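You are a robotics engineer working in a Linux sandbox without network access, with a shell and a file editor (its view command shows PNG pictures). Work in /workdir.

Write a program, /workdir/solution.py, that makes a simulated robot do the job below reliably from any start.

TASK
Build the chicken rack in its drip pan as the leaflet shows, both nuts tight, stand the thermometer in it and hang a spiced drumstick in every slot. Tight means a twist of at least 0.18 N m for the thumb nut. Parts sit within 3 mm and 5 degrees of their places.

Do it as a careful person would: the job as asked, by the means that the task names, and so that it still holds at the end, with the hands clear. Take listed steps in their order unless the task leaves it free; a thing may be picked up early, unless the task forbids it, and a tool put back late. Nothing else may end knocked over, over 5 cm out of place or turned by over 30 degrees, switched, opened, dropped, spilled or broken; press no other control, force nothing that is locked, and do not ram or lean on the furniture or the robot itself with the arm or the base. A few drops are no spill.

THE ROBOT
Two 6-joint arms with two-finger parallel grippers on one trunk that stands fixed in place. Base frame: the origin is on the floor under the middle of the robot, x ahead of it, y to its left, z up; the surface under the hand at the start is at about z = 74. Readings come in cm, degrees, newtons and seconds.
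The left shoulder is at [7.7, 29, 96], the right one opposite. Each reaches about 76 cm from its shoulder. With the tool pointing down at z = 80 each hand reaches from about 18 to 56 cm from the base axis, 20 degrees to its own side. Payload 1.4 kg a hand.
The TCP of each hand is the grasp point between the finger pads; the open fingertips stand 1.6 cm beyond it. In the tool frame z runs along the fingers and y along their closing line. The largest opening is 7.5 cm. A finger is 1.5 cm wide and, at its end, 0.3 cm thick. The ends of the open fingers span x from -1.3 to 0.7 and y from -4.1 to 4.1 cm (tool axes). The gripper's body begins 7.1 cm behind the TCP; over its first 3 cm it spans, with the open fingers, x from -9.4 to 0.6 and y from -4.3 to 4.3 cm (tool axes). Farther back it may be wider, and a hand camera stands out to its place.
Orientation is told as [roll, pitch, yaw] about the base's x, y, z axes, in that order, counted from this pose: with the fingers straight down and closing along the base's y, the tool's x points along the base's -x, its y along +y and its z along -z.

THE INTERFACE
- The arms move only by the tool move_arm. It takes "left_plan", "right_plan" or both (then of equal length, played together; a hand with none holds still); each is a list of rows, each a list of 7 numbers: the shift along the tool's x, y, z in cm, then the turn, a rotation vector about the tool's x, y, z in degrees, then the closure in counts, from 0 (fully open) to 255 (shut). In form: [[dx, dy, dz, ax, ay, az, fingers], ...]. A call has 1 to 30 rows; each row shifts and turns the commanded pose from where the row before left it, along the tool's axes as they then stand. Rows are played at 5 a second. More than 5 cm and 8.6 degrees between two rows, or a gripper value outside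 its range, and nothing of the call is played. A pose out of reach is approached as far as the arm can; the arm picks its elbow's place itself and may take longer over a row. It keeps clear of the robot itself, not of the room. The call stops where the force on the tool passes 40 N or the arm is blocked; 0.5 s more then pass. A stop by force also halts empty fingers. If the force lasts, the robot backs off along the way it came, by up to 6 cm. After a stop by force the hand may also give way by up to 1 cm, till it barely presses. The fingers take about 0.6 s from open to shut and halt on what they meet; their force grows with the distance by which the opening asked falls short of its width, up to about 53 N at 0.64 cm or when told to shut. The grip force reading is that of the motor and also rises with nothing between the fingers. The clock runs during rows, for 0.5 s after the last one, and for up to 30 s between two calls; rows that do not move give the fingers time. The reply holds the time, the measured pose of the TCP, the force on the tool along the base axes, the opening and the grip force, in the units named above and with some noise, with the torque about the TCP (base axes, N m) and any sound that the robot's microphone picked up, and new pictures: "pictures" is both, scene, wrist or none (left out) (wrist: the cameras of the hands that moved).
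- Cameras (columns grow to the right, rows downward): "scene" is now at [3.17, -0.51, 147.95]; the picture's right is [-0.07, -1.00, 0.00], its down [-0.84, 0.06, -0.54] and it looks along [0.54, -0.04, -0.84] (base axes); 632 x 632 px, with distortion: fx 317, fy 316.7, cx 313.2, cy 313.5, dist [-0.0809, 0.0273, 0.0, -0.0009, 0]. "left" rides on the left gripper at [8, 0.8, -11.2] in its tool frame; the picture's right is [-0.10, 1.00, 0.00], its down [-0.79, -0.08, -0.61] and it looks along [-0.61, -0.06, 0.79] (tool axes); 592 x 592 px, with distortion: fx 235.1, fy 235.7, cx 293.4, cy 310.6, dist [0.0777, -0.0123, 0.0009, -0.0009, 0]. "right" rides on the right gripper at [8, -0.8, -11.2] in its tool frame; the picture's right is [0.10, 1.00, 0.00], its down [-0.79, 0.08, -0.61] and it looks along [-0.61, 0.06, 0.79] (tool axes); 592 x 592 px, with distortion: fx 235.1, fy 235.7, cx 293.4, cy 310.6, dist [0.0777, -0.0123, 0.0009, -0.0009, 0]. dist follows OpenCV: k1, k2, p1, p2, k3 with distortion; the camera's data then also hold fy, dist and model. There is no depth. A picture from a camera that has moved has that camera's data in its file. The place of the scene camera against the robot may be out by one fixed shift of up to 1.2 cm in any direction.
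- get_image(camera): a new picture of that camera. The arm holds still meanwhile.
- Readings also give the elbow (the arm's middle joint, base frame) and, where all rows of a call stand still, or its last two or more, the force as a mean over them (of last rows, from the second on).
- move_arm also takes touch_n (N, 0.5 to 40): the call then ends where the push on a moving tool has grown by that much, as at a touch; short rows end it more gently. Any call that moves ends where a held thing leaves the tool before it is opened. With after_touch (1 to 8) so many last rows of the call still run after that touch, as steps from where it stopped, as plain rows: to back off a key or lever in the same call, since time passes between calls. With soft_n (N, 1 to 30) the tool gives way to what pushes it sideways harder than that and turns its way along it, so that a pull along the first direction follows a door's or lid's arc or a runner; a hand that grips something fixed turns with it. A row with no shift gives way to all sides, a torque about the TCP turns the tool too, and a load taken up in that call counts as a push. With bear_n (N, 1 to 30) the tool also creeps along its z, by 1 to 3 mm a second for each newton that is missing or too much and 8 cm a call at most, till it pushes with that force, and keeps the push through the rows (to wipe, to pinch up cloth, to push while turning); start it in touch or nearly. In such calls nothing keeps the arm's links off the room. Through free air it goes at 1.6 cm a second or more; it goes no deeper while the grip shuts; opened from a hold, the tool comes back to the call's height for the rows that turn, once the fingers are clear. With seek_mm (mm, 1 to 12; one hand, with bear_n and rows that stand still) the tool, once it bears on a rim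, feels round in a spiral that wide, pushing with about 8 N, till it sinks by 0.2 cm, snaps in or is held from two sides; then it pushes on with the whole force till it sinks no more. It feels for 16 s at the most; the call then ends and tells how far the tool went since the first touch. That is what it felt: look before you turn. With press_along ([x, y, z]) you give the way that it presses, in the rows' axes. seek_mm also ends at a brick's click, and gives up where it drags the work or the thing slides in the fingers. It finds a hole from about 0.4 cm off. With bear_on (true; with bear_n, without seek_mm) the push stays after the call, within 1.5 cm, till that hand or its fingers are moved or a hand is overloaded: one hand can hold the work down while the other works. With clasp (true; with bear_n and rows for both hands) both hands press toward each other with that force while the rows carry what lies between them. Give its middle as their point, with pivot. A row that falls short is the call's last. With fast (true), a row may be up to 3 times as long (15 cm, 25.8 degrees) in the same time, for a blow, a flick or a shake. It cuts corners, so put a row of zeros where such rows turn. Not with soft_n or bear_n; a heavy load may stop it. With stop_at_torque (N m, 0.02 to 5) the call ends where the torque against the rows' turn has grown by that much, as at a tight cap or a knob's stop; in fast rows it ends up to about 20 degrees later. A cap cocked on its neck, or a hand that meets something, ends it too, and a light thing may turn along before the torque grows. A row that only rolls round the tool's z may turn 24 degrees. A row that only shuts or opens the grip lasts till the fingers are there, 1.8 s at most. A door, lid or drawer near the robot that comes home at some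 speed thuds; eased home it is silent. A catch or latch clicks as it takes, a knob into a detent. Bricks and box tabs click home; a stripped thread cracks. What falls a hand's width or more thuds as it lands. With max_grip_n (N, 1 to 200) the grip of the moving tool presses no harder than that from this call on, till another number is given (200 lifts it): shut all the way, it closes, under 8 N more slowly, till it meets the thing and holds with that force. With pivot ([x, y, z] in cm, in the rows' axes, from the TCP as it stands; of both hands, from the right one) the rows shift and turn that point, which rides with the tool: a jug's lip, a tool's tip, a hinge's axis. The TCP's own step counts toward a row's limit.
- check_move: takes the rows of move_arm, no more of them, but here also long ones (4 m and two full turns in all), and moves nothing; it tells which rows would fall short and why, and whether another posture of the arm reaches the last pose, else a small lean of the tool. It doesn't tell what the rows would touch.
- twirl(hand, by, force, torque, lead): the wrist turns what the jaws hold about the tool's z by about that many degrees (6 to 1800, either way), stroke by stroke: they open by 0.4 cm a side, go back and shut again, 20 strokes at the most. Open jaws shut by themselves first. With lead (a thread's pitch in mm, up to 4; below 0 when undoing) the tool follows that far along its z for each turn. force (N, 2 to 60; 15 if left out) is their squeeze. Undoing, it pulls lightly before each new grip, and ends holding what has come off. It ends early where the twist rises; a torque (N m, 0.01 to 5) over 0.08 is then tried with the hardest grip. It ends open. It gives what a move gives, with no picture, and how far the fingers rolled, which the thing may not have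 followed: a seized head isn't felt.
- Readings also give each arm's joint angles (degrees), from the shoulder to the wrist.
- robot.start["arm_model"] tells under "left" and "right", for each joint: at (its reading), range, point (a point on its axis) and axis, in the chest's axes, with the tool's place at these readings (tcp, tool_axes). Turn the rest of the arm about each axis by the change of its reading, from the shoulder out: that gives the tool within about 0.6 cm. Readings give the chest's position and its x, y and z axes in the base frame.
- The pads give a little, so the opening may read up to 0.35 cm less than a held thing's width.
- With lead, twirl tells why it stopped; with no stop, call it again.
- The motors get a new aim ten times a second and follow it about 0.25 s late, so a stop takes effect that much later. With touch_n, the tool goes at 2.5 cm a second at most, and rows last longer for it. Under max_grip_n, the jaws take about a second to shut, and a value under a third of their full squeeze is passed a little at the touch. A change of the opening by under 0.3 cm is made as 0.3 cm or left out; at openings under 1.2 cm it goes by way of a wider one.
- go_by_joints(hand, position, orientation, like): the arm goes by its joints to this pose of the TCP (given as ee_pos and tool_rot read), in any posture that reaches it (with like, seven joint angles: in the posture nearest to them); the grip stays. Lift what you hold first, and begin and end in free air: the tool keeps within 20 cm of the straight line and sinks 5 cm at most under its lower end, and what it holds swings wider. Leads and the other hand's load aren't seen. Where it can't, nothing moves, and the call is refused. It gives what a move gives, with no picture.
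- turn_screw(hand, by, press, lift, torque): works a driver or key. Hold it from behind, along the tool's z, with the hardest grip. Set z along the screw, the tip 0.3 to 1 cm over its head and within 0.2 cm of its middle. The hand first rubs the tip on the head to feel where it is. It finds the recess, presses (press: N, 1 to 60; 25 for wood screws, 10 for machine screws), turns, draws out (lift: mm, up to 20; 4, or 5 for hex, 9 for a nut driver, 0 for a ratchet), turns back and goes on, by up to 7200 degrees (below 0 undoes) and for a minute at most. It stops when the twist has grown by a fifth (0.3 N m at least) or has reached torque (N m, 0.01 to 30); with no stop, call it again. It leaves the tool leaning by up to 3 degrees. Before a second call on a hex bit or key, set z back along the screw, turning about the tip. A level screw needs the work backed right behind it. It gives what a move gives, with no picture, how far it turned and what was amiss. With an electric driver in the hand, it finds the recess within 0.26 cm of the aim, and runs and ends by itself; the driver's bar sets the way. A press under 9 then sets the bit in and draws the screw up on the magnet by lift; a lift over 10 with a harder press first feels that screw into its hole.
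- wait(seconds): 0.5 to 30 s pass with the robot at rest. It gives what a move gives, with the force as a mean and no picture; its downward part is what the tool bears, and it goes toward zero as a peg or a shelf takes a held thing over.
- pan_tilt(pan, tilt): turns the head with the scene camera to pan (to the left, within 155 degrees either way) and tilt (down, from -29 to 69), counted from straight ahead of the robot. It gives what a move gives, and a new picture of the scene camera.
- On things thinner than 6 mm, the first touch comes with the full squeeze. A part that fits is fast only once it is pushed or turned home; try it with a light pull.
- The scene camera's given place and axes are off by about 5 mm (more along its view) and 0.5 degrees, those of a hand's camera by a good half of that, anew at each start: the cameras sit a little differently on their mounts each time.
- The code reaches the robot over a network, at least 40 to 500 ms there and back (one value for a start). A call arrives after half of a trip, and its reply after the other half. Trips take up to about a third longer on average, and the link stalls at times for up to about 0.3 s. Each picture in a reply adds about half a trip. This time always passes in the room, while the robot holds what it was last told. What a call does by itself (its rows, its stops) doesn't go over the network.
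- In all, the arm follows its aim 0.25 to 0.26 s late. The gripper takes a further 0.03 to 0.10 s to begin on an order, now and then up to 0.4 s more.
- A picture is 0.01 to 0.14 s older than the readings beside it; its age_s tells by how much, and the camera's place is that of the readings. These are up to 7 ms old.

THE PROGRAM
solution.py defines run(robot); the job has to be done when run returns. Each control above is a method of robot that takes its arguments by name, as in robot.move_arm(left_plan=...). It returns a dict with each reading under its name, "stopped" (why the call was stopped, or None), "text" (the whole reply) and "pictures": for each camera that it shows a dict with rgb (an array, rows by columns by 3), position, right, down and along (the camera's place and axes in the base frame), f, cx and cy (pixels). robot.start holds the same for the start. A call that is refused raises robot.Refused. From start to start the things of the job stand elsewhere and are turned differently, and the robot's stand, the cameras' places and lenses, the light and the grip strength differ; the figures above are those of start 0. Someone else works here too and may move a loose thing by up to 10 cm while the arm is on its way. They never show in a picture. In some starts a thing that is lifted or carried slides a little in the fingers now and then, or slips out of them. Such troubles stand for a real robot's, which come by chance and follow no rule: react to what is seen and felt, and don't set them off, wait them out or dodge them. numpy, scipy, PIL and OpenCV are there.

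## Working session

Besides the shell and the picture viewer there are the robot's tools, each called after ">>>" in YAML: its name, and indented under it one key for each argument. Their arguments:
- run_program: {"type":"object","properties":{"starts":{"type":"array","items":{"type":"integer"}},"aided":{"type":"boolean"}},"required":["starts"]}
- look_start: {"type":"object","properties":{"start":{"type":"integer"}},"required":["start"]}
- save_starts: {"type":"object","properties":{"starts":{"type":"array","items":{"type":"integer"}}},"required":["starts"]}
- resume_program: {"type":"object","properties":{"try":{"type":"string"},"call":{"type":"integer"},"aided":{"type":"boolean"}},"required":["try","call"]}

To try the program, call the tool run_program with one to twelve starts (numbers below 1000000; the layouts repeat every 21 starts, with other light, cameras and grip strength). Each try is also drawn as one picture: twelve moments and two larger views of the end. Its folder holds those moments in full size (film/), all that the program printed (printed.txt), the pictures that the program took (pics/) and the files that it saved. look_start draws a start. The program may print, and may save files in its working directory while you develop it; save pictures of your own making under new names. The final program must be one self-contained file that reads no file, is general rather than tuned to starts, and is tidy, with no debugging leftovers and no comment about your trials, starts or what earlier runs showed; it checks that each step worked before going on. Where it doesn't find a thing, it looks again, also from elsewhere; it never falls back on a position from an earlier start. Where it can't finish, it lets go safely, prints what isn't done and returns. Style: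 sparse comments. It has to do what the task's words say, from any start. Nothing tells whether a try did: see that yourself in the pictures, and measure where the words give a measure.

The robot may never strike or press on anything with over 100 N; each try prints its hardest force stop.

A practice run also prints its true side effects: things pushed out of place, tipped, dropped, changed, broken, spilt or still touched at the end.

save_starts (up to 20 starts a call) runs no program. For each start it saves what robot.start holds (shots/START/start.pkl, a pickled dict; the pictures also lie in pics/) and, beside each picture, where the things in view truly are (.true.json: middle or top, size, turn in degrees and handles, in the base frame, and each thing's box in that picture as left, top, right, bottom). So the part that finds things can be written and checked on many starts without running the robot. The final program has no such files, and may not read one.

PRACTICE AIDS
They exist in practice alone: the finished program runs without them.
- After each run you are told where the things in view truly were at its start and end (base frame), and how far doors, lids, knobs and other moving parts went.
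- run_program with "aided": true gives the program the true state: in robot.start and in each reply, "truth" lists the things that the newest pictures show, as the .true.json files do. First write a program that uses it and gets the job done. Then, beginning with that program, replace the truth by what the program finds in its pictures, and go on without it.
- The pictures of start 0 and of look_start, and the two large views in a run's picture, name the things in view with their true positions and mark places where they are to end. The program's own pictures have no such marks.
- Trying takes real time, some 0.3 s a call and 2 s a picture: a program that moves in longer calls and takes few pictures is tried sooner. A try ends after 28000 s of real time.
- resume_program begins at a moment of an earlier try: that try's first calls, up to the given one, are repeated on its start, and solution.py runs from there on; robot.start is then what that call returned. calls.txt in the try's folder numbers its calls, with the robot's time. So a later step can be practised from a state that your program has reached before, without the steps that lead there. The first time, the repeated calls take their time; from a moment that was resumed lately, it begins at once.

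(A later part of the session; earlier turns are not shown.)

```bash
cd /workdir; cat src/f_world.py v/lib.py v/t1.py src/base0.py
```

```text
# ---------------------------------------------------------------- what is known of the room

OFFSET_SD = np.array([1.0, 1.0, 1.0, 1.5, 1.5, 1.5])
PLAY_SD = np.array([0.25, 0.15, 0.15, 0.25, 0.3, 0.3])
SAG, SAG_SD = np.array([0, 0.05, 0.08, 0.3, 0.3, 0]), np.array([0, 0.05, 0.08, 0.3, 0.3, 0])
MOUNT_SD = np.array([0.2, 0.2, 0.35, 0.25, 0.25, 0.25])
HEAD_SD = np.array([0.6, 0.6, 0.9, 0.5, 0.5, 0.5])
MASS = {'upright': 0.15, 'brace': 0.1, 'rail': 0.25, 'drumstick': 0.08, 'thermometer': 0.03, 'nut': 0.01}


def twist(x):
    return pose(x[:3], turn(x[3:]))


def twist_of(T):
    return np.r_[T[:3, 3], turn_of(T)]


def adjoint(T):
    A = np.zeros((6, 6))
    A[:3, :3] = A[3:, 3:] = T[:3, :3]
    A[:3, 3:] = np.radians(np.cross(T[:3, 3], T[:3, :3].T).T)
    return A


def lying(shift, spin):
    return np.array([shift, shift, 0.02, 0.05, 0.05, spin])


class Thing:
    def __init__(self, kind, slot):
        self.kind, self.shape, self.slot = kind, SHAPES[kind], slot
        self.local = np.eye(4)
        self.parent = None
        self.known = False
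        self.done = False


class Match:
    """The edge points of one thing in one picture."""

    def __init__(self, thing, shape, points, relative, J):
        self.thing, self.shape, self.points, self.relative, self.J = thing, shape, points, relative, J
        self.share = 0.0

    def linearise(self, view, x):
        M = self.relative @ twist(x)
        P = apply(M, self.points[:, :3])
        self.uv, D = view.slope(P)
        D = D @ M[:3, :3]
        piece = np.einsum('nij,nj->ni', D, self.points[:, 3:6])
        normal = unit(piece[:, ::-1] * [1, -1])
        outward = np.einsum('nij,nj->ni', D, self.points[:, 6:9])
        self.normal = normal * np.where((normal * outward).sum(1) < 0, -1, 1)[:, None]
        self.length = np.minimum(np.linalg.norm(piece, axis=1) / 4, 1)
        self.flow = np.concatenate([D, np.radians(np.cross(self.points[:, None, :3], D))], 2)
        self.A = np.einsum('ni,nij->nj', self.normal, self.flow)
        self.noise = np.hypot(0.6, self.shape.rough * view.f[0] / P[:, 2])

    def spread(self, cov):
        return np.sqrt(np.maximum(np.einsum('ni,ij,nj->n', self.A, cov, self.A), 0))

    def measure(self, view, reach):
        """Normal equations for the pose; a common outward bias of the edges is left free."""
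        reach = np.maximum(reach, 2.5 * self.noise)
        offset, clear = view.find_edges(self.uv, self.normal, self.points[:, 9], reach)
        scale = np.maximum(self.noise, reach / 3)
        weight = self.length * clear / (1 + (offset / scale / 1.5) ** 2) ** 2 / (1.3 * scale) ** 2
        self.good = (abs(offset) < 1.8 * self.noise) & (clear > 0.2)
        self.share = self.length @ self.good / self.length.sum()
        A = np.c_[self.A, 0.4 * self.noise]
        H, g = A.T @ (weight[:, None] * A), A.T @ (weight * offset)
        k = H[:6, 6] / (H[6, 6] + 1)
        return H[:6, :6] - np.outer(k, H[6, :6]), g[:6] - k * g[6]


class World:
    """One Kalman filter over the errors of the arms and cameras and the poses of all things."""

    def __init__(self, start):
        self.size = 0
        self.rng = np.random.default_rng(0)
        self.slots = {(h, part): self.reserve() for h in HANDS for part in ('offset', 'play', 'sag', 'mount')}
        self.slots['head'] = self.reserve()
        counts = {'upright': 2, 'nut': 2, 'board': 2, 'drumstick': 2 * len(SLOTS)}
        self.things = [Thing(kind, self.reserve()) for kind in SHAPES for _ in range(counts.get(kind, 1))]
        self.x = np.zeros(self.size)
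        sd = np.zeros(self.size)
        sd[self.slots['head']] = HEAD_SD
        self.q, self.told, self.width, self.mount = {}, {}, {}, {}
        for h in HANDS:
            self.x[self.slots[h, 'sag']] = SAG
            for part, values in (('offset', OFFSET_SD), ('play', PLAY_SD), ('sag', SAG_SD), ('mount', MOUNT_SD)):
                sd[self.slots[h, part]] = values
        self.P = np.diag(sd ** 2)
        self.read(start)
        self.head = camera_pose(start['pictures']['scene'])
        for h in HANDS:
            self.mount[h] = inv(self.told[h]) @ camera_pose(start['pictures'][h])

    def reserve(self):
        self.size += 6
        return slice(self.size - 6, self.size)

    def all(self, kind):
        return [t for t in self.things if t.kind == kind]

    def one(self, kind):
        return self.all(kind)[0]

    def held(self, hand):
        return next((t for t in self.things if t.known and t.parent == hand), None)

    def read(self, reply):
        for h in HANDS:
            roll, pitch, yaw = reply[h + '_tool_rot']
            T = pose(reply[h + '_ee_pos'], Rz(yaw) @ Ry(pitch) @ Rx(roll) @ DOWN)
            q = np.delete(np.array(reply[h + '_joint angles'], float), 2)
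            F, trust = forward(h, q), np.array([4, 4, 4, 1, 1, 1])
            J = jacobian(h, q, F[:3, 3]) * trust[:, None]
            miss = np.r_[T[:3, 3] - F[:3, 3], turn_of(T[:3, :3] @ F[:3, :3].T)] * trust
            q += np.linalg.solve(J.T @ J + np.eye(6), J.T @ miss)
            if h in self.q:
                moved = np.maximum(abs(q - self.q[h]) - 0.06, 0)
                self.shake(h, moved / 1.5 + moved.max() / 10)
            self.q[h], self.told[h], self.width[h] = q, T, float(reply[h + '_width'])

    def shake(self, hand, amount):
        keep, i = np.exp(-amount * np.ones(6)), self.slots[hand, 'play']
        self.x[i] *= keep
        self.P[i] *= keep[:, None]
        self.P[:, i] *= keep
        self.P[i, i] += np.diag((1 - keep ** 2) * PLAY_SD ** 2)

    def torque(self, hand, q):
        load = self.held(hand)
        return weight_torque(hand, q, MASS[load.kind] if load else 0.0)

    def joint_error(self, hand, q):
        offset, play, sag = (self.x[self.slots[hand, part]] for part in ('offset', 'play', 'sag'))
        return offset + play + sag * self.torque(hand, q)

    def joints(self, hand):
        return self.q[hand] + self.joint_error(hand, self.q[hand])

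    def frame(self, what):
        """The pose of a thing, a hand or the room, and how it hangs on the state."""
        if isinstance(what, Thing):
            return self.attached(self.frame(what.parent), what.local, what.slot)
        J = np.zeros((6, self.size))
        if what is None:
            return np.eye(4), J
        q = self.joints(what)
        T = forward(what, q)
        own = np.kron(np.eye(2), T[:3, :3].T) @ jacobian(what, q, T[:3, 3])
        J[:, self.slots[what, 'offset']] = J[:, self.slots[what, 'play']] = own
        J[:, self.slots[what, 'sag']] = own * self.torque(what, q)
        return T, J

    @staticmethod
    def attached(frame, local, slot):
        J = adjoint(inv(local)) @ frame[1]
        J[:, slot] += np.eye(6)
        return frame[0] @ local, J

    def camera(self, name):
        if name == 'scene':
            i = self.slots['head']
            return self.attached(self.frame(None), self.head @ twist(self.x[i]), i)
        i = self.slots[name, 'mount']
        return self.attached(self.frame(name), self.mount[name] @ twist(self.x[i]), i)

    def pose(self, what):
        if isinstance(what, Thing):
            return self.pose(what.parent) @ what.local
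        return np.eye(4) if what is None else forward(what, self.joints(what))

    def relative(self, thing, to):
        (T, J), (B, K) = self.frame(thing), self.frame(to)
        return inv(B) @ T, J - adjoint(inv(T) @ B) @ K

    def doubt(self, thing, to, point=(0, 0, 0)):
        """Standard deviations, in base axes, of where a point of the thing is against another frame."""
        J = self.pose(thing)[:3, :3] @ (adjoint(inv(pose(point))) @ self.relative(thing, to)[1])[:3]
        return np.sqrt(np.diag(J @ self.P @ J.T))

    def put(self, thing, T, sd, parent=None):
        thing.local, thing.parent, thing.known = inv(self.pose(parent)) @ T, parent, True
        self.P[thing.slot] = 0
        self.P[:, thing.slot] = 0
        self.loosen(thing, sd)

    def loosen(self, thing, sd, axes=np.eye(3), about=None):
        """Adds doubt along and about the given axes, which stand at the thing's origin or at a given point."""
        T = self.pose(thing)
        A = adjoint(inv(T) @ pose(T[:3, 3] if about is None else about, axes)) * np.asarray(sd, float)
        self.P[thing.slot, thing.slot] += A @ A.T

    def hand_over(self, thing, parent):
        local, J = self.relative(thing, parent)
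        self.P[thing.slot] = J @ self.P
        self.P[:, thing.slot] = self.P @ J.T
        thing.local, thing.parent = local, parent

    def assume(self, thing, miss, sd):
        """Takes it as measured that miss(the thing's pose in its parent) is zero."""
        r = np.asarray(miss(thing.local), float)
        J = np.zeros((len(r), self.size))
        J[:, thing.slot] = np.array([miss(thing.local @ twist(1e-3 * e)) - r for e in np.eye(6)]).T * 1e3
        K = self.P @ J.T @ np.linalg.inv(J @ self.P @ J.T + np.diag(np.square(sd)))
        self.correct(-K @ r, K @ J @ self.P)

    def correct(self, change, gained):
        self.P -= (gained + gained.T) / 2
        self.x += change
        for t in self.things:
            t.local = t.local @ twist(change[t.slot])

    def hidden(self, camera, eye, P, but=None):
        out = STAND.hides(eye, P)
        for t in self.things:
            if t.known and t is not but:
                B = inv(self.pose(t))
                out |= t.shape.hides(apply(B, eye), apply(B, P))
        for h in HANDS:
            T, points, axes = chain(h, self.joints(h))
            grow = 0.1 if h == camera else 0.4
            out |= gripper_shape(round(self.width[h], 1)).hides(apply(inv(T), eye), apply(inv(T), P), grow)
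            if h != camera:
                balls, D = arm_balls(h, points, axes), P - eye
                t = np.clip((balls[:, :3] - eye) @ D.T / (D * D).sum(1), 0, 1)
                out |= (np.linalg.norm(eye + t[..., None] * D - balls[:, None, :3], axis=2) < balls[:, 3:]).any(0)
        return out

    def matches(self, view, skip):
        C, K = self.camera(view.camera)
        found = []
        for t in self.things:
            if t.known and t not in skip and (t.kind != 'table' or view.camera == 'scene'):
                T, J = self.frame(t)
                M = inv(C) @ T
                E = t.shape.outline(inv(M)[:3, 3])
                E = E[view.inside(apply(M, E[:, :3]))]
                ends = view.project(apply(M, E[:, :3] + E[:, 3:6])) - view.project(apply(M, E[:, :3]))
                share = np.clip(np.linalg.norm(ends, axis=1) / 2.5, 1e-3, 1)
                E[:, 3:6] /= share[:, None]
                E = E[np.diff(np.floor(np.cumsum(share)), prepend=0) > 0]
                found.append(Match(t, t.shape, E, M, J - adjoint(inv(M)) @ K))
        if not found:
            return []
        hidden = self.hidden(view.camera, C[:3, 3], np.vstack([apply(C @ m.relative, m.points[:, :3]) for m in found]))
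        for m, mask in zip(found, np.split(hidden, np.cumsum([len(m.points) for m in found]))):
            m.points = m.points[~mask]
        return [m for m in found if len(m.points) >= 8]

    def see_fingers(self, view):
        """Learns from the open fingers in the picture how a hand's camera sits on its mount."""
        hand, i = view.camera, self.slots[view.camera, 'mount']
        mount, shape = self.mount[hand] @ twist(self.x[i]), gripper_shape(OPEN)
        J = np.zeros((6, self.size))
        J[:, i] = -adjoint(mount)
        match = Match(None, shape, np.c_[shape.edges[:, :9], shape.edges[:, 12]], inv(mount), J)
        self.fit(view, [match], 0.6)
        return match.share

    def see(self, view, skip=()):
        """Fits all known things to the picture; gives the share of each one's edges that was found."""
        matches = self.matches(view, skip)
        if matches:
            self.fit(view, matches, 0.4)
        return {m.thing: m.share for m in matches}

    def fit(self, view, matches, enough):
        J = np.vstack([m.J for m in matches])
        jitter = []
        for m in matches:
            P = m.points[:, :3]
            shift = 0.3 * m.shape.rough + 0.15 * norm(apply(m.relative, P.mean(0))) / view.f[0]
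            A = adjoint(pose(P.mean(0))) * np.repeat([shift, math.degrees(shift / (norm(P.std(0)) + 0.5))], 3)
            jitter.append(A @ A.T)
        S = J @ self.P @ J.T + block_diag(*jitter)
        blocks = [slice(6 * k, 6 * k + 6) for k in range(len(matches))]
        x, eye = np.zeros(len(S)), np.eye(len(S))

        def solve(x, reach, use):
            H, g = np.zeros_like(S), np.zeros(len(S))
            for m, i in zip(matches, blocks):
                m.linearise(view, x[i])
                own, pull = m.measure(view, np.full(len(m.points), reach))
                if use(m):
                    H[i, i], g[i] = own, pull + own @ x[i]
            cov = np.linalg.solve(eye + S @ H, S)
            return cov @ g, cov, H

        # First the errors that shift the whole picture, then those of single things.
        x = self.search(view, matches, blocks, x, S)
        own = {m: self.P[m.thing.slot, m.thing.slot] if m.thing else S for m in matches}
        firm = [m for m in matches if np.mean(m.spread(own[m])) < 3] or matches
        for reach in (6, 4, 3):
            x, cov, _ = solve(x, reach, lambda m: m in firm and (reach > 3 or m.share > 0.25))
        for m, i in zip(matches, blocks):
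            if m not in firm:
                x = self.search(view, [m], [i], x, cov)
        for reach in (4, 3, 2.2):
            x, _, _ = solve(x, reach, lambda m: True)
        for reach in (2, 1.8):
            x, _, H = solve(x, reach, lambda m: m.share > enough)
        if sum(m.length.sum() * (m.share - enough) for m in matches) > 0:
            G = self.P @ J.T
            self.correct(G @ np.linalg.solve(S, x), G @ np.linalg.solve(eye + H @ S, H) @ G.T)
        else:
            for m in matches:
                m.share = min(m.share, enough)

    def search(self, view, matches, blocks, start, cov):
        """A random search, narrowing round by round, for the likely errors that lay the edges on the picture's."""
        values, vectors = np.linalg.eigh((cov + cov.T) / 2)
        root = vectors * np.sqrt(np.maximum(values, 0))
        for m, i in zip(matches, blocks):
            m.linearise(view, start[i])
        flow = np.vstack([m.flow @ root[i] for m, i in zip(matches, blocks)])
        pick = self.rng.permutation(len(flow))[:350]
        uv, normal, length, look = (np.concatenate(v)[pick] for v in zip(
            *[(m.uv, m.normal, m.length, m.points[:, 9]) for m in matches]))
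        _, sizes, ways = np.linalg.svd(np.einsum('ni,nij->nj', normal, flow[pick]), full_matrices=False)
        sizes = sizes[:8] / math.sqrt(len(pick))
        sizes = sizes[sizes > 0.6]
        if not len(sizes):
            return start
        ways = ways[:len(sizes)]
        flow = (flow[pick] @ ways.T).reshape(-1, len(sizes))
        weights = (field_weights(normal, look) * (length / length.sum())[:, None]).astype(np.float32).ravel()
        best = np.zeros((1, len(sizes)))
        for blur, step in ((5, 99), (5, 6), (2.5, 4), (2.5, 2), (1.2, 1.5), (1.2, 0.7)):
            blur = min(blur, 5 if sizes[0] > 5 else 2.5 if sizes[0] > 2 else 1.2)
            steps = self.rng.normal(size=(400, len(sizes))) * np.minimum(1.2, step / sizes / math.sqrt(len(sizes)))
            tries = np.r_[best, best[self.rng.integers(len(best), size=400)] + steps]
            seen = view.at(view.edge_field(blur), uv + (tries @ flow.T).reshape(len(tries), -1, 2))
            score = seen.reshape(len(tries), -1) @ weights - 0.004 * (tries ** 2).sum(1)
            best = tries[np.argsort(-score)[:12]]
        return start + root @ ways.T @ best[0]

import glob,pickle,json,sys,time,os
for f in sorted(glob.glob('/workdir/src/[a-z]_*.py')): exec(compile(open(f).read(),f,'exec'))
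np.set_printoptions(precision=2,suppress=True,linewidth=190)
KIND={'drip pan':'pan','rack upright':'upright','cross brace':'brace','slotted rail':'rail','oven thermometer':'thermometer','spiced drumstick':'drumstick','thumb nut':'nut'}
MID={'pan':1,'upright':8.2,'brace':0,'rail':1,'thermometer':0,'drumstick':0,'nut':.9}
def true_pose(t):
    k=KIND[t['name']]
    R=Rz(t['yaw'])@Rx(t['tilt']) if k in('drumstick','thermometer') else Rz(t['yaw']+90)
    return k,pose(np.array(t['centre'])-R[:,2]*MID[k],R)
def overlay(w,view,size=600,box=None,skip=()):
    ms=w.matches(view,skip); im=np.clip(view.rgb[...,::-1],0,255).astype(np.uint8)
    c,h=(view.size/2,view.size[0]/2) if box is None else (np.array(box[:2]),box[2])
    k=size/(2*h); M=np.array([[k,0,size/2-k*c[0]],[0,k,size/2-k*c[1]]]); im=cv2.warpAffine(im,M,(size,size),flags=cv2.INTER_CUBIC)
    for m in ms:
        m.linearise(view,np.zeros(6)); m.measure(view,np.full(len(m.points),2.))
        for p,g in zip(m.uv,m.good): cv2.circle(im,tuple(((M[:,:2]@p+M[:,2])*8).round().astype(int).tolist()),6,(0,255,0) if g else (255,0,255),-1,cv2.LINE_AA,3)
    return im if view.camera=='scene' else im[::-1,::-1].copy()
def sheet(ims,cols,out='/workdir/v/a.png'):
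    H=max(i.shape[0] for i in ims);W=max(i.shape[1] for i in ims)
    ims=[cv2.copyMakeBorder(i,0,H-i.shape[0],0,W-i.shape[1],0) for i in ims]
    while len(ims)%cols: ims.append(ims[0]*0)
    cv2.imwrite(out,np.vstack([np.hstack(ims[i:i+cols]) for i in range(0,len(ims),cols)]))
def load_pic(f):
    j=json.load(open(f[:-4]+'.json')); j['rgb']=cv2.imread(f)[...,::-1]; return j
from lib import *
L=pickle.load(open('../runs/005_start18/log.pkl','rb'))
w=World(L[0])
for t in L[0]['truth']:
    k,T=true_pose(t); w.put(next(a for a in w.all(k) if not a.known),T,lying(.04,.3))
w.put(w.one('leaflet'),pose((59.96,-11.95,74),Rz(3.03)),lying(.3,.5)); w.put(w.one('block'),pose((50,-41,74)),lying(.1,.5))
w.put(w.all('board')[0],pose((40.4,-25.65,74),Rz(1)),lying(.3,.5)); w.put(w.all('board')[1],pose((38.4,18.4,74),Rz(-2.7)),lying(.3,.5)); w.put(w.one('table'),pose((53,-3,74)),lying(.5,.2))
for h in HANDS: print(w.see_fingers(View(h,L[0]['pictures'][h])),w.x[w.slots[h,'mount']])
ims=[]
for d in L[1:]+pickle.load(open('../runs/004_start18/log.pkl','rb'))[1:]+pickle.load(open('../runs/003_start18/log.pkl','rb'))[1:4]:
    w.read(d)
    if d['tag'].startswith('pic'):
        (c,p),=d['pictures'].items(); t0=time.time(); v=View(c,p); A=w.pose(c if c!='scene' else 'left'); sh=w.see(v); h=c if c!='scene' else 'left'; B=w.pose(h)
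        print(c[0],'%.2fs'%(time.time()-t0),'inn',B[:3,3]-A[:3,3],turn_of(B@inv(A)),'play',w.x[w.slots[h,'play']],' '.join('%s%d'%(t.kind[:2],s*10) for t,s in sh.items()))
        ims.append(overlay(w,v,500))
for h in HANDS:
    for k in('offset','sag','mount'): i=w.slots[h,k]; print(h,k,w.x[i],np.sqrt(np.diag(w.P))[i])
print([ (t.kind,t.local[:3,3]) for t in w.things if t.kind in('table','board','leaflet','block')])
sheet([ims[i] for i in(2,7,-1)],3)
import math
import pickle
import numpy as np
import cv2
from scipy.spatial.transform import Rotation as Rot

R0 = np.diag([-1.0, 1.0, -1.0])
def rpy(r, p, y):
    return Rot.from_euler('xyz', [r, p, y], degrees=True).as_matrix() @ R0
def pose(p, R):
    T = np.eye(4); T[:3, :3] = R; T[:3, 3] = p
    return T
class Bot:
    def __init__(s, robot):
        s.r = robot; s.last = robot.start
        s.cmd = {h: s.read(h) for h in ('left', 'right')}
        s.g = {'left': 0, 'right': 0}
        s.log = []
    def read(s, h):
        return pose(s.last[h + '_ee_pos'], rpy(*s.last[h + '_tool_rot']))
    def rec(s, tag):
        d = {k: v for k, v in s.last.items()}
        d['tag'] = tag; d['cmd'] = {h: s.cmd[h].copy() for h in s.cmd}
        s.log.append(d)
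    def go(s, h, p, R, g=None, step=3.0, astep=7.0, hold=0, **kw):
        if g is not None: s.g[h] = g
        A = s.cmd[h]; p = np.array(p, float)
        rv = Rot.from_matrix(A[:3, :3].T @ R).as_rotvec()
        n = max(1, math.ceil(np.linalg.norm(p - A[:3, 3]) / step), math.ceil(np.degrees(np.linalg.norm(rv)) / astep))
        rows = []
        for i in range(n):
            Ri = A[:3, :3] @ Rot.from_rotvec(rv * i / n).as_matrix()
            rows.append([*map(float, Ri.T @ (p - A[:3, 3]) / n), *map(float, np.degrees(rv) / n), s.g[h]])
        rows += [[0] * 6 + [s.g[h]]] * hold
        while rows:
            s.last = s.r.move_arm(**{h + '_plan': rows[:30]}, **kw); rows = rows[30:]
        s.cmd[h] = pose(p, R)
        M = s.read(h)
        if s.last['stopped'] or 'out of reach' in s.last['text']: s.cmd[h] = M
        print(h, 'cmd', p.round(2), 'err', (M[:3, 3] - p).round(2), np.degrees(Rot.from_matrix(M[:3, :3] @ R.T).as_rotvec()).round(1), 'F', s.last[h + '_force'], 'q', s.last[h + '_joint angles'], s.last['stopped'])
        s.rec('go')
    def pic(s, cam, tag=''):
        r = s.r.get_image(camera=cam)
        s.last = {**s.last, **r}
        s.rec('pic ' + tag)
        s.last.pop('pictures', None)
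    def save(s):
        pickle.dump(s.log, open('log.pkl', 'wb'))

SIDE = {'left': 1, 'right': -1}
def Rx(a): a = math.radians(a); c, s = math.cos(a), math.sin(a); return np.array([[1, 0, 0], [0, c, -s], [0, s, c]])
def Ry(a): a = math.radians(a); c, s = math.cos(a), math.sin(a); return np.array([[c, 0, s], [0, 1, 0], [-s, 0, c]])
def Rz(a): a = math.radians(a); c, s = math.cos(a), math.sin(a); return np.array([[c, -s, 0], [s, c, 0], [0, 0, 1]])
LIM = np.array([[-148, 173], [-88, 118], [14, 175], [-88, 88], [2, 178], [-118, 118]], float)
def fk(h, q):
    s = SIDE[h]
    A = Rz(-s * q[0])
    p = np.array([6, 30 * s, 96.0]) + A @ [2.0, 0, 0]
    p = p + A @ Ry(q[1]) @ [0, 0, 26.4] + A @ Ry(q[1] + q[2] - 13.77) @ [0, 0, 25.22]
    B = A @ Ry(q[1] + q[2] + q[3] - 180)
    p = p + B @ [0, 0, -7.4]
    R = B @ Rx(s * (q[4] - 90)) @ Rz(s * q[5]) @ R0
    return pose(p + R @ [4.4, 0, 16.65], R)
def ik(h, T):
    s = SIDE[h]; R = T[:3, :3]
    W = T[:3, 3] - R @ [4.4, 0, 16.65] - [6, 30 * s, 96.0]
    psi = math.degrees(math.atan2(W[1], W[0]))
    M = Rz(-psi) @ R @ R0
    b = math.degrees(math.asin(-M[1, 2])); a = math.degrees(math.atan2(M[0, 2], M[2, 2])); c = math.degrees(math.atan2(M[1, 0], M[1, 1]))
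    r = math.hypot(W[0], W[1]) - 2 + 7.4 * math.sin(math.radians(a)); z = W[2] + 7.4 * math.cos(math.radians(a))
    k = (r * r + z * z - 26.4 ** 2 - 25.22 ** 2) / (2 * 26.4 * 25.22)
    if abs(k) > 1: return None
    e = math.acos(k)
    q2 = math.degrees(math.atan2(r, z) - math.atan2(25.22 * math.sin(e), 26.4 + 25.22 * k)); q3 = math.degrees(e) + 13.77
    q = np.array([-s * psi, q2, q3, a + 180 - q2 - q3, 90 + s * b, s * c])
    return q if np.all(q > LIM[:, 0]) and np.all(q < LIM[:, 1]) else None
def camat(c, R):
    return np.array(c, float) - R @ [8, 0, -11.2]
```

View /workdir/start0/pics/000_scene.png

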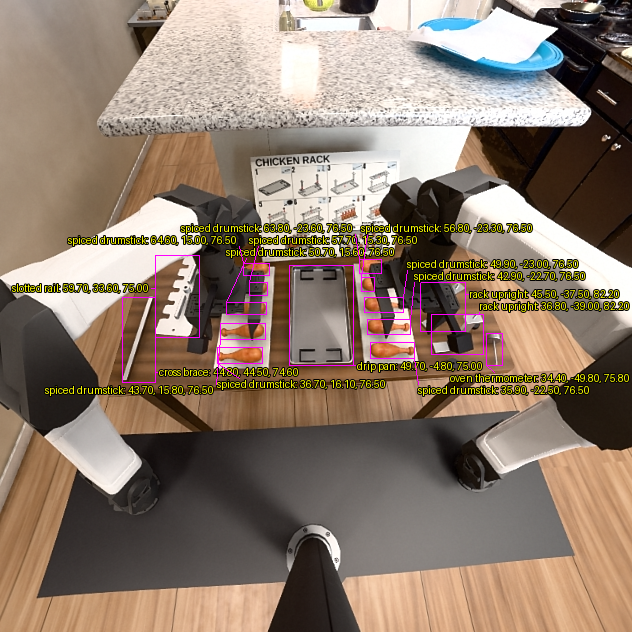

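```bash
cd /workdir; cat v/lay.py; python v/lay.py 2>&1 | head -70; cat shots/0/pics/*scene.true.json | head -c 1800; cat v/mont.py v/crops.py; ls runs runs/005_start18
```

```text
import json,pickle,numpy as np,cv2
for s in range(20):
    seen={}
    for c in ['scene','left','right']:
        for t in json.load(open(f'shots/{s}/pics/000_{c}.true.json'))['things']:
            seen[(t['name'],tuple(t['centre']))]=t
    print('start',s)
    ds=[]
    for (n,c),t in seen.items():
        if 'drum' in n: ds.append((c[0],c[1],t['yaw'],t['size'][2])); continue
        print('   ',n,c,t['size'],t['yaw'],t['tilt'])
    print('   ',len(ds),ds[0],ds[4],ds[5],ds[-1])
start 0
    drip pan (49.7, -4.8, 75.0) [16.0, 32.0, 2.0] -92.0 0
    rack upright (36.8, -39.0, 82.2) [10.0, 2.8, 16.4] -87.0 0
    rack upright (45.5, -37.5, 82.2) [10.0, 2.8, 16.4] -61.0 0
    cross brace (44.8, 44.5, 74.6) [1.2, 25.7, 1.2] -93.0 0
    slotted rail (59.7, 33.6, 75.0) [10.0, 30.0, 2.0] -98.0 0
    oven thermometer (34.4, -49.8, 75.8) [3.6, 3.6, 8.3] 75.0 90
    10 (36.7, 16.1, 178.0, 11.5) (64.6, 15.0, 178.0, 11.5) (35.9, -22.5, -2.0, 11.5) (63.8, -23.6, -2.0, 11.5)
start 1
    drip pan (52.9, -3.8, 75.0) [16.0, 32.0, 2.0] -91.0 0
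    rack upright (38.3, -43.2, 82.2) [10.0, 2.8, 16.4] -84.0 0
    rack upright (44.0, -41.0, 82.2) [10.0, 2.8, 16.4] -90.0 0
    cross brace (54.1, 44.0, 74.6) [1.2, 25.7, 1.2] -76.0 0
    slotted rail (46.7, 32.2, 75.0) [10.0, 30.0, 2.0] -94.0 0
    oven thermometer (51.7, -47.4, 75.8) [3.6, 3.6, 8.3] 64.0 90
    10 (37.5, 14.5, -178.0, 11.5) (65.4, 15.7, -178.0, 11.5) (36.9, -25.7, 4.0, 11.5) (64.8, -23.8, 4.0, 11.5)
start 2
    drip pan (38.6, -5.4, 75.0) [16.0, 32.0, 2.0] -92.0 0
    rack upright (27.5, -38.2, 82.2) [10.0, 2.8, 16.4] -77.0 0
    rack upright (36.4, -46.1, 82.2) [10.0, 2.8, 16.4] -78.0 0
    cross brace (34.5, 45.5, 74.6) [1.2, 25.7, 1.2] 106.0 0
    slotted rail (39.2, 32.8, 75.0) [10.0, 30.0, 2.0] -89.0 0
    oven thermometer (44.4, -35.5, 75.8) [3.6, 3.6, 8.3] 157.0 90
    10 (24.1, 17.1, 178.0, 11.5) (52.1, 16.2, 178.0, 11.5) (26.5, -22.7, 0.0, 11.5) (54.5, -22.7, 0.0, 11.5)
start 3
    drip pan (44.9, -10.4, 75.0) [16.0, 32.0, 2.0] 87.0 0
    rack upright (33.7, -47.5, 82.2) [10.0, 2.8, 16.4] -79.0 0
    rack upright (40.3, -46.7, 82.2) [10.0, 2.8, 16.4] -92.0 0
    cross brace (49.4, 39.4, 74.6) [1.2, 25.7, 1.2] -87.0 0
    slotted rail (43.9, 29.3, 75.0) [10.0, 30.0, 2.0] -93.0 0
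    oven thermometer (27.2, -47.7, 75.8) [3.6, 3.6, 8.3] 6.0 90
    10 (32.9, 14.6, 176.0, 11.5) (60.9, 12.8, 176.0, 11.5) (31.8, -28.9, -5.0, 11.5) (59.6, -31.4, -5.0, 11.5)
start 4
    drip pan (36.1, -5.2, 75.0) [16.0, 32.0, 2.0] -80.0 0
    rack upright (22.7, -44.5, 82.2) [10.0, 2.8, 16.4] -84.0 0
    rack upright (30.7, -46.0, 82.2) [10.0, 2.8, 16.4] -102.0 0
    cross brace (34.9, 41.1, 74.6) [1.2, 25.7, 1.2] -91.0 0
    slotted rail (37.6, 29.2, 75.0) [10.0, 30.0, 2.0] -87.0 0
    oven thermometer (55.2, -49.7, 75.8) [3.6, 3.6, 8.3] -49.0 90
    10 (20.0, 14.9, 179.0, 11.5) (48.0, 14.4, 179.0, 11.5) (22.4, -25.7, -2.0, 11.5) (50.4, -26.7, -2.0, 11.5)
start 5
    drip pan (52.7, -2.4, 75.0) [16.0, 32.0, 2.0] -90.0 0
    rack upright (36.1, -40.2, 82.2) [10.0, 2.8, 16.4] -79.0 0
    rack upright (51.5, -38.9, 82.2) [10.0, 2.8, 16.4] -113.0 0
    cross brace (52.6, 44.3, 74.6) [1.2, 25.7, 1.2] -104.0 0
    slotted rail (49.0, 32.7, 75.0) [10.0, 30.0, 2.0] -89.0 0
    oven thermometer (69.1, -44.7, 75.8) [3.6, 3.6, 8.3] 134.0 90
    10 (36.9, 16.6, -177.0, 11.5) (64.8, 17.8, -177.0, 11.5) (35.5, -24.9, 3.0, 11.5) (63.4, -23.5, 3.0, 11.5)
start 6
    drip pan (43.4, -1.7, 75.0) [16.0, 32.0, 2.0] -82.0 0
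    rack upright (33.7, -42.7, 82.2) [10.0, 2.8, 16.4] -86.0 0
    rack upright (41.5, -38.2, 82.2) [10.0, 2.8, 16.4] -68.0 0
    cross brace (50.2, 43.3, 74.6) [1.2, 25.7, 1.2] 97.0 0
    slotted rail (44.9, 33.7, 75.0) [10.0, 30.0, 2.0] -86.0 0
    oven thermometer (57.1, -52.3, 75.8) [3.6, 3.6, 8.3] -41.0 90
    10 (31.2, 17.5, -179.0, 11.5) (59.2, 17.9, -179.0, 11.5) (31.8, -22.0, 1.0, 11.5) (59.8, -21.4, 1.0, 11.5)
start 7
    drip pan (41.0, -2.2, 75.0) [16.0, 32.0, 2.0] 98.0 0
    rack upright (25.9, -44.6, 82.2) [10.0, 2.8, 16.4] -115.0 0
    rack upright (38.8, -41.1, 82.2) [10.0, 2.8, 16.4] -103.0 0
    cross brace (50.2, 44.7, 74.6) [1.2, 25.7, 1.2] -77.0 0
    slotted rail (48.3, 33.0, 75.0) [10.0, 30.0, 2.0] -93.0 0
    oven thermometer (61.8, -41.9, 75.8) [3.6, 3.6, 8.3] 28.0 90
    10 (25.9, 17.3, -178.0, 11.5) (53.9, 18.2, -178.0, 11.5) (24.7, -25.1, 1.0, 11.5) (52.7, -24.4, 1.0, 11.5)
start 8
    drip pan (42.4, -2.9, 75.0) [16.0, 32.0, 2.0] -89.0 0
    rack upright (26.4, -38.2, 82.2) [10.0, 2.8, 16.4] -60.0 0
    rack upright (35.8, -42.4, 82.2) [10.0, 2.8, 16.4] -91.0 0
    cross brace (36.3, 43.1, 74.6) [1.2, 25.7, 1.2] -86.0 0
    slotted rail (49.3, 32.5, 75.0) [10.0, 30.0, 2.0] -93.0 0
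{"time_s": 0.0, "things": [{"name": "drip pan", "centre": [49.7, -4.8, 75.0], "size": [16.0, 32.0, 2.0], "yaw": -92.0, "tilt": 0, "foot_top_z": [74.0, 76.0], "box": [289, 265, 353, 365]}, {"name": "rack upright", "centre": [36.8, -39.0, 82.2], "size": [10.0, 2.8, 16.4], "yaw": -87.0, "tilt": 0, "foot_top_z": [74.0, 90.4], "box": [431, 314, 483, 354]}, {"name": "rack upright", "centre": [45.5, -37.5, 82.2], "size": [10.0, 2.8, 16.4], "yaw": -61.0, "tilt": 0, "foot_top_z": [74.0, 90.4], "box": [420, 282, 465, 331]}, {"name": "cross brace", "centre": [44.8, 44.5, 74.6], "size": [1.2, 25.7, 1.2], "yaw": -93.0, "tilt": 0, "foot_top_z": [74.0, 75.2], "box": [122, 297, 155, 382]}, {"name": "slotted rail", "centre": [59.7, 33.6, 75.0], "size": [10.0, 30.0, 2.0], "yaw": -98.0, "tilt": 0, "foot_top_z": [74.0, 76.0], "box": [155, 255, 199, 337]}, {"name": "oven thermometer", "centre": [34.4, -49.8, 75.8], "size": [3.6, 3.6, 8.3], "yaw": 75.0, "tilt": 90, "foot_top_z": [74.0, 77.6], "box": [486, 333, 502, 365]}, {"name": "spiced drumstick", "centre": [36.7, 16.1, 76.5], "size": [4.0, 3.8, 11.5], "yaw": 178.0, "tilt": 96, "foot_top_z": [74.0, 79.0], "box": [217, 347, 262, 363]}, {"name": "spiced drumstick", "centre": [43.7, 15.8, 76.5], "size": [4.0, 3.8, 11.5], "yaw": 178.0, "tilt": 96, "foot_top_z": [74.0, 79.0], "box": [220, 323, 265, 339]}, {"name": "spiced drumstick", "centre": [50.7, 15.6, 76.5], "size": [4.0, 3.8, 11.5], "yaw": 178.0, "tilt": 96, "foot_top_z": [74.0, 79.0], "box": [226, 302, 266, 314]}, {"name": "spiced drumstick", "centre": [57.7, 15.3, 76.5], "size": [4.0, 3.8, 11.5], "yaw": 178.0, "tilt": 96, "foot_top_z": [74.0, 79.0], "box": [249, 282, 267, 295]}, {"name": "spiced drumstick", "centre": [64.6, 15.0, 76.5], "size": [4.0, 3.8, 11.5], "yaw": 178.0, "tilt": 9import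 sys,cv2,numpy as np
# usage: mont.py out cols scale crop(x0,y0,x1,y1 or -) files...   (hand pictures are turned upright)
out,cols,sc,crop=sys.argv[1],int(sys.argv[2]),float(sys.argv[3]),sys.argv[4]
ims=[]
for f in sys.argv[5:]:
    im=cv2.imread(f)
    if 'left' in f or 'right' in f: im=im[::-1,::-1]
    if crop!='-':
        x0,y0,x1,y1=map(int,crop.split(',')); im=im[y0:y1,x0:x1]
    im=cv2.resize(im,None,fx=sc,fy=sc,interpolation=cv2.INTER_CUBIC if sc>1 else cv2.INTER_AREA)
    cv2.putText(im,f.split('/')[-1][:-4],(3,14),0,.5,(0,0,255),1)
    ims.append(im)
H=max(i.shape[0] for i in ims);W=max(i.shape[1] for i in ims)
ims=[cv2.copyMakeBorder(i,0,H-i.shape[0],0,W-i.shape[1],0) for i in ims]
while len(ims)%cols: ims.append(ims[0]*0)
cv2.imwrite(out,np.vstack([np.hstack(ims[i:i+cols]) for i in range(0,len(ims),cols)]))
import sys,cv2,numpy as np
# usage: crops.py out cols size file:cx,cy,half ...  (upright coordinates)
out,cols,S=sys.argv[1],int(sys.argv[2]),int(sys.argv[3]); ims=[]
for a in sys.argv[4:]:
    f,c=a.split(':'); x,y,h=map(int,c.split(',')[:3]); im=cv2.imread(f)
    if 'left' in f or 'right' in f: im=im[::-1,::-1]
    im=cv2.copyMakeBorder(im,h,h,h,h,0)[y:y+2*h,x:x+2*h]
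    if c.count(',')>2: im=(255*(im/255.)**float(c.split(',')[3])).astype(np.uint8)
    im=cv2.resize(im,(S,S),interpolation=cv2.INTER_CUBIC); cv2.putText(im,f.split('/')[-1][:-4],(3,14),0,.5,(0,0,255),1); ims.append(im)
while len(ims)%cols: ims.append(ims[0]*0)
cv2.imwrite(out,np.vstack([np.hstack(ims[i:i+cols]) for i in range(0,len(ims),cols)]))
runs:
002_start1
003_start18
004_start18
005_start18
006_start8
007_start10
008_start10

runs/005_start18:
calls.txt
film
film.png
log.pkl
pics
printed.txt
solution.py
```

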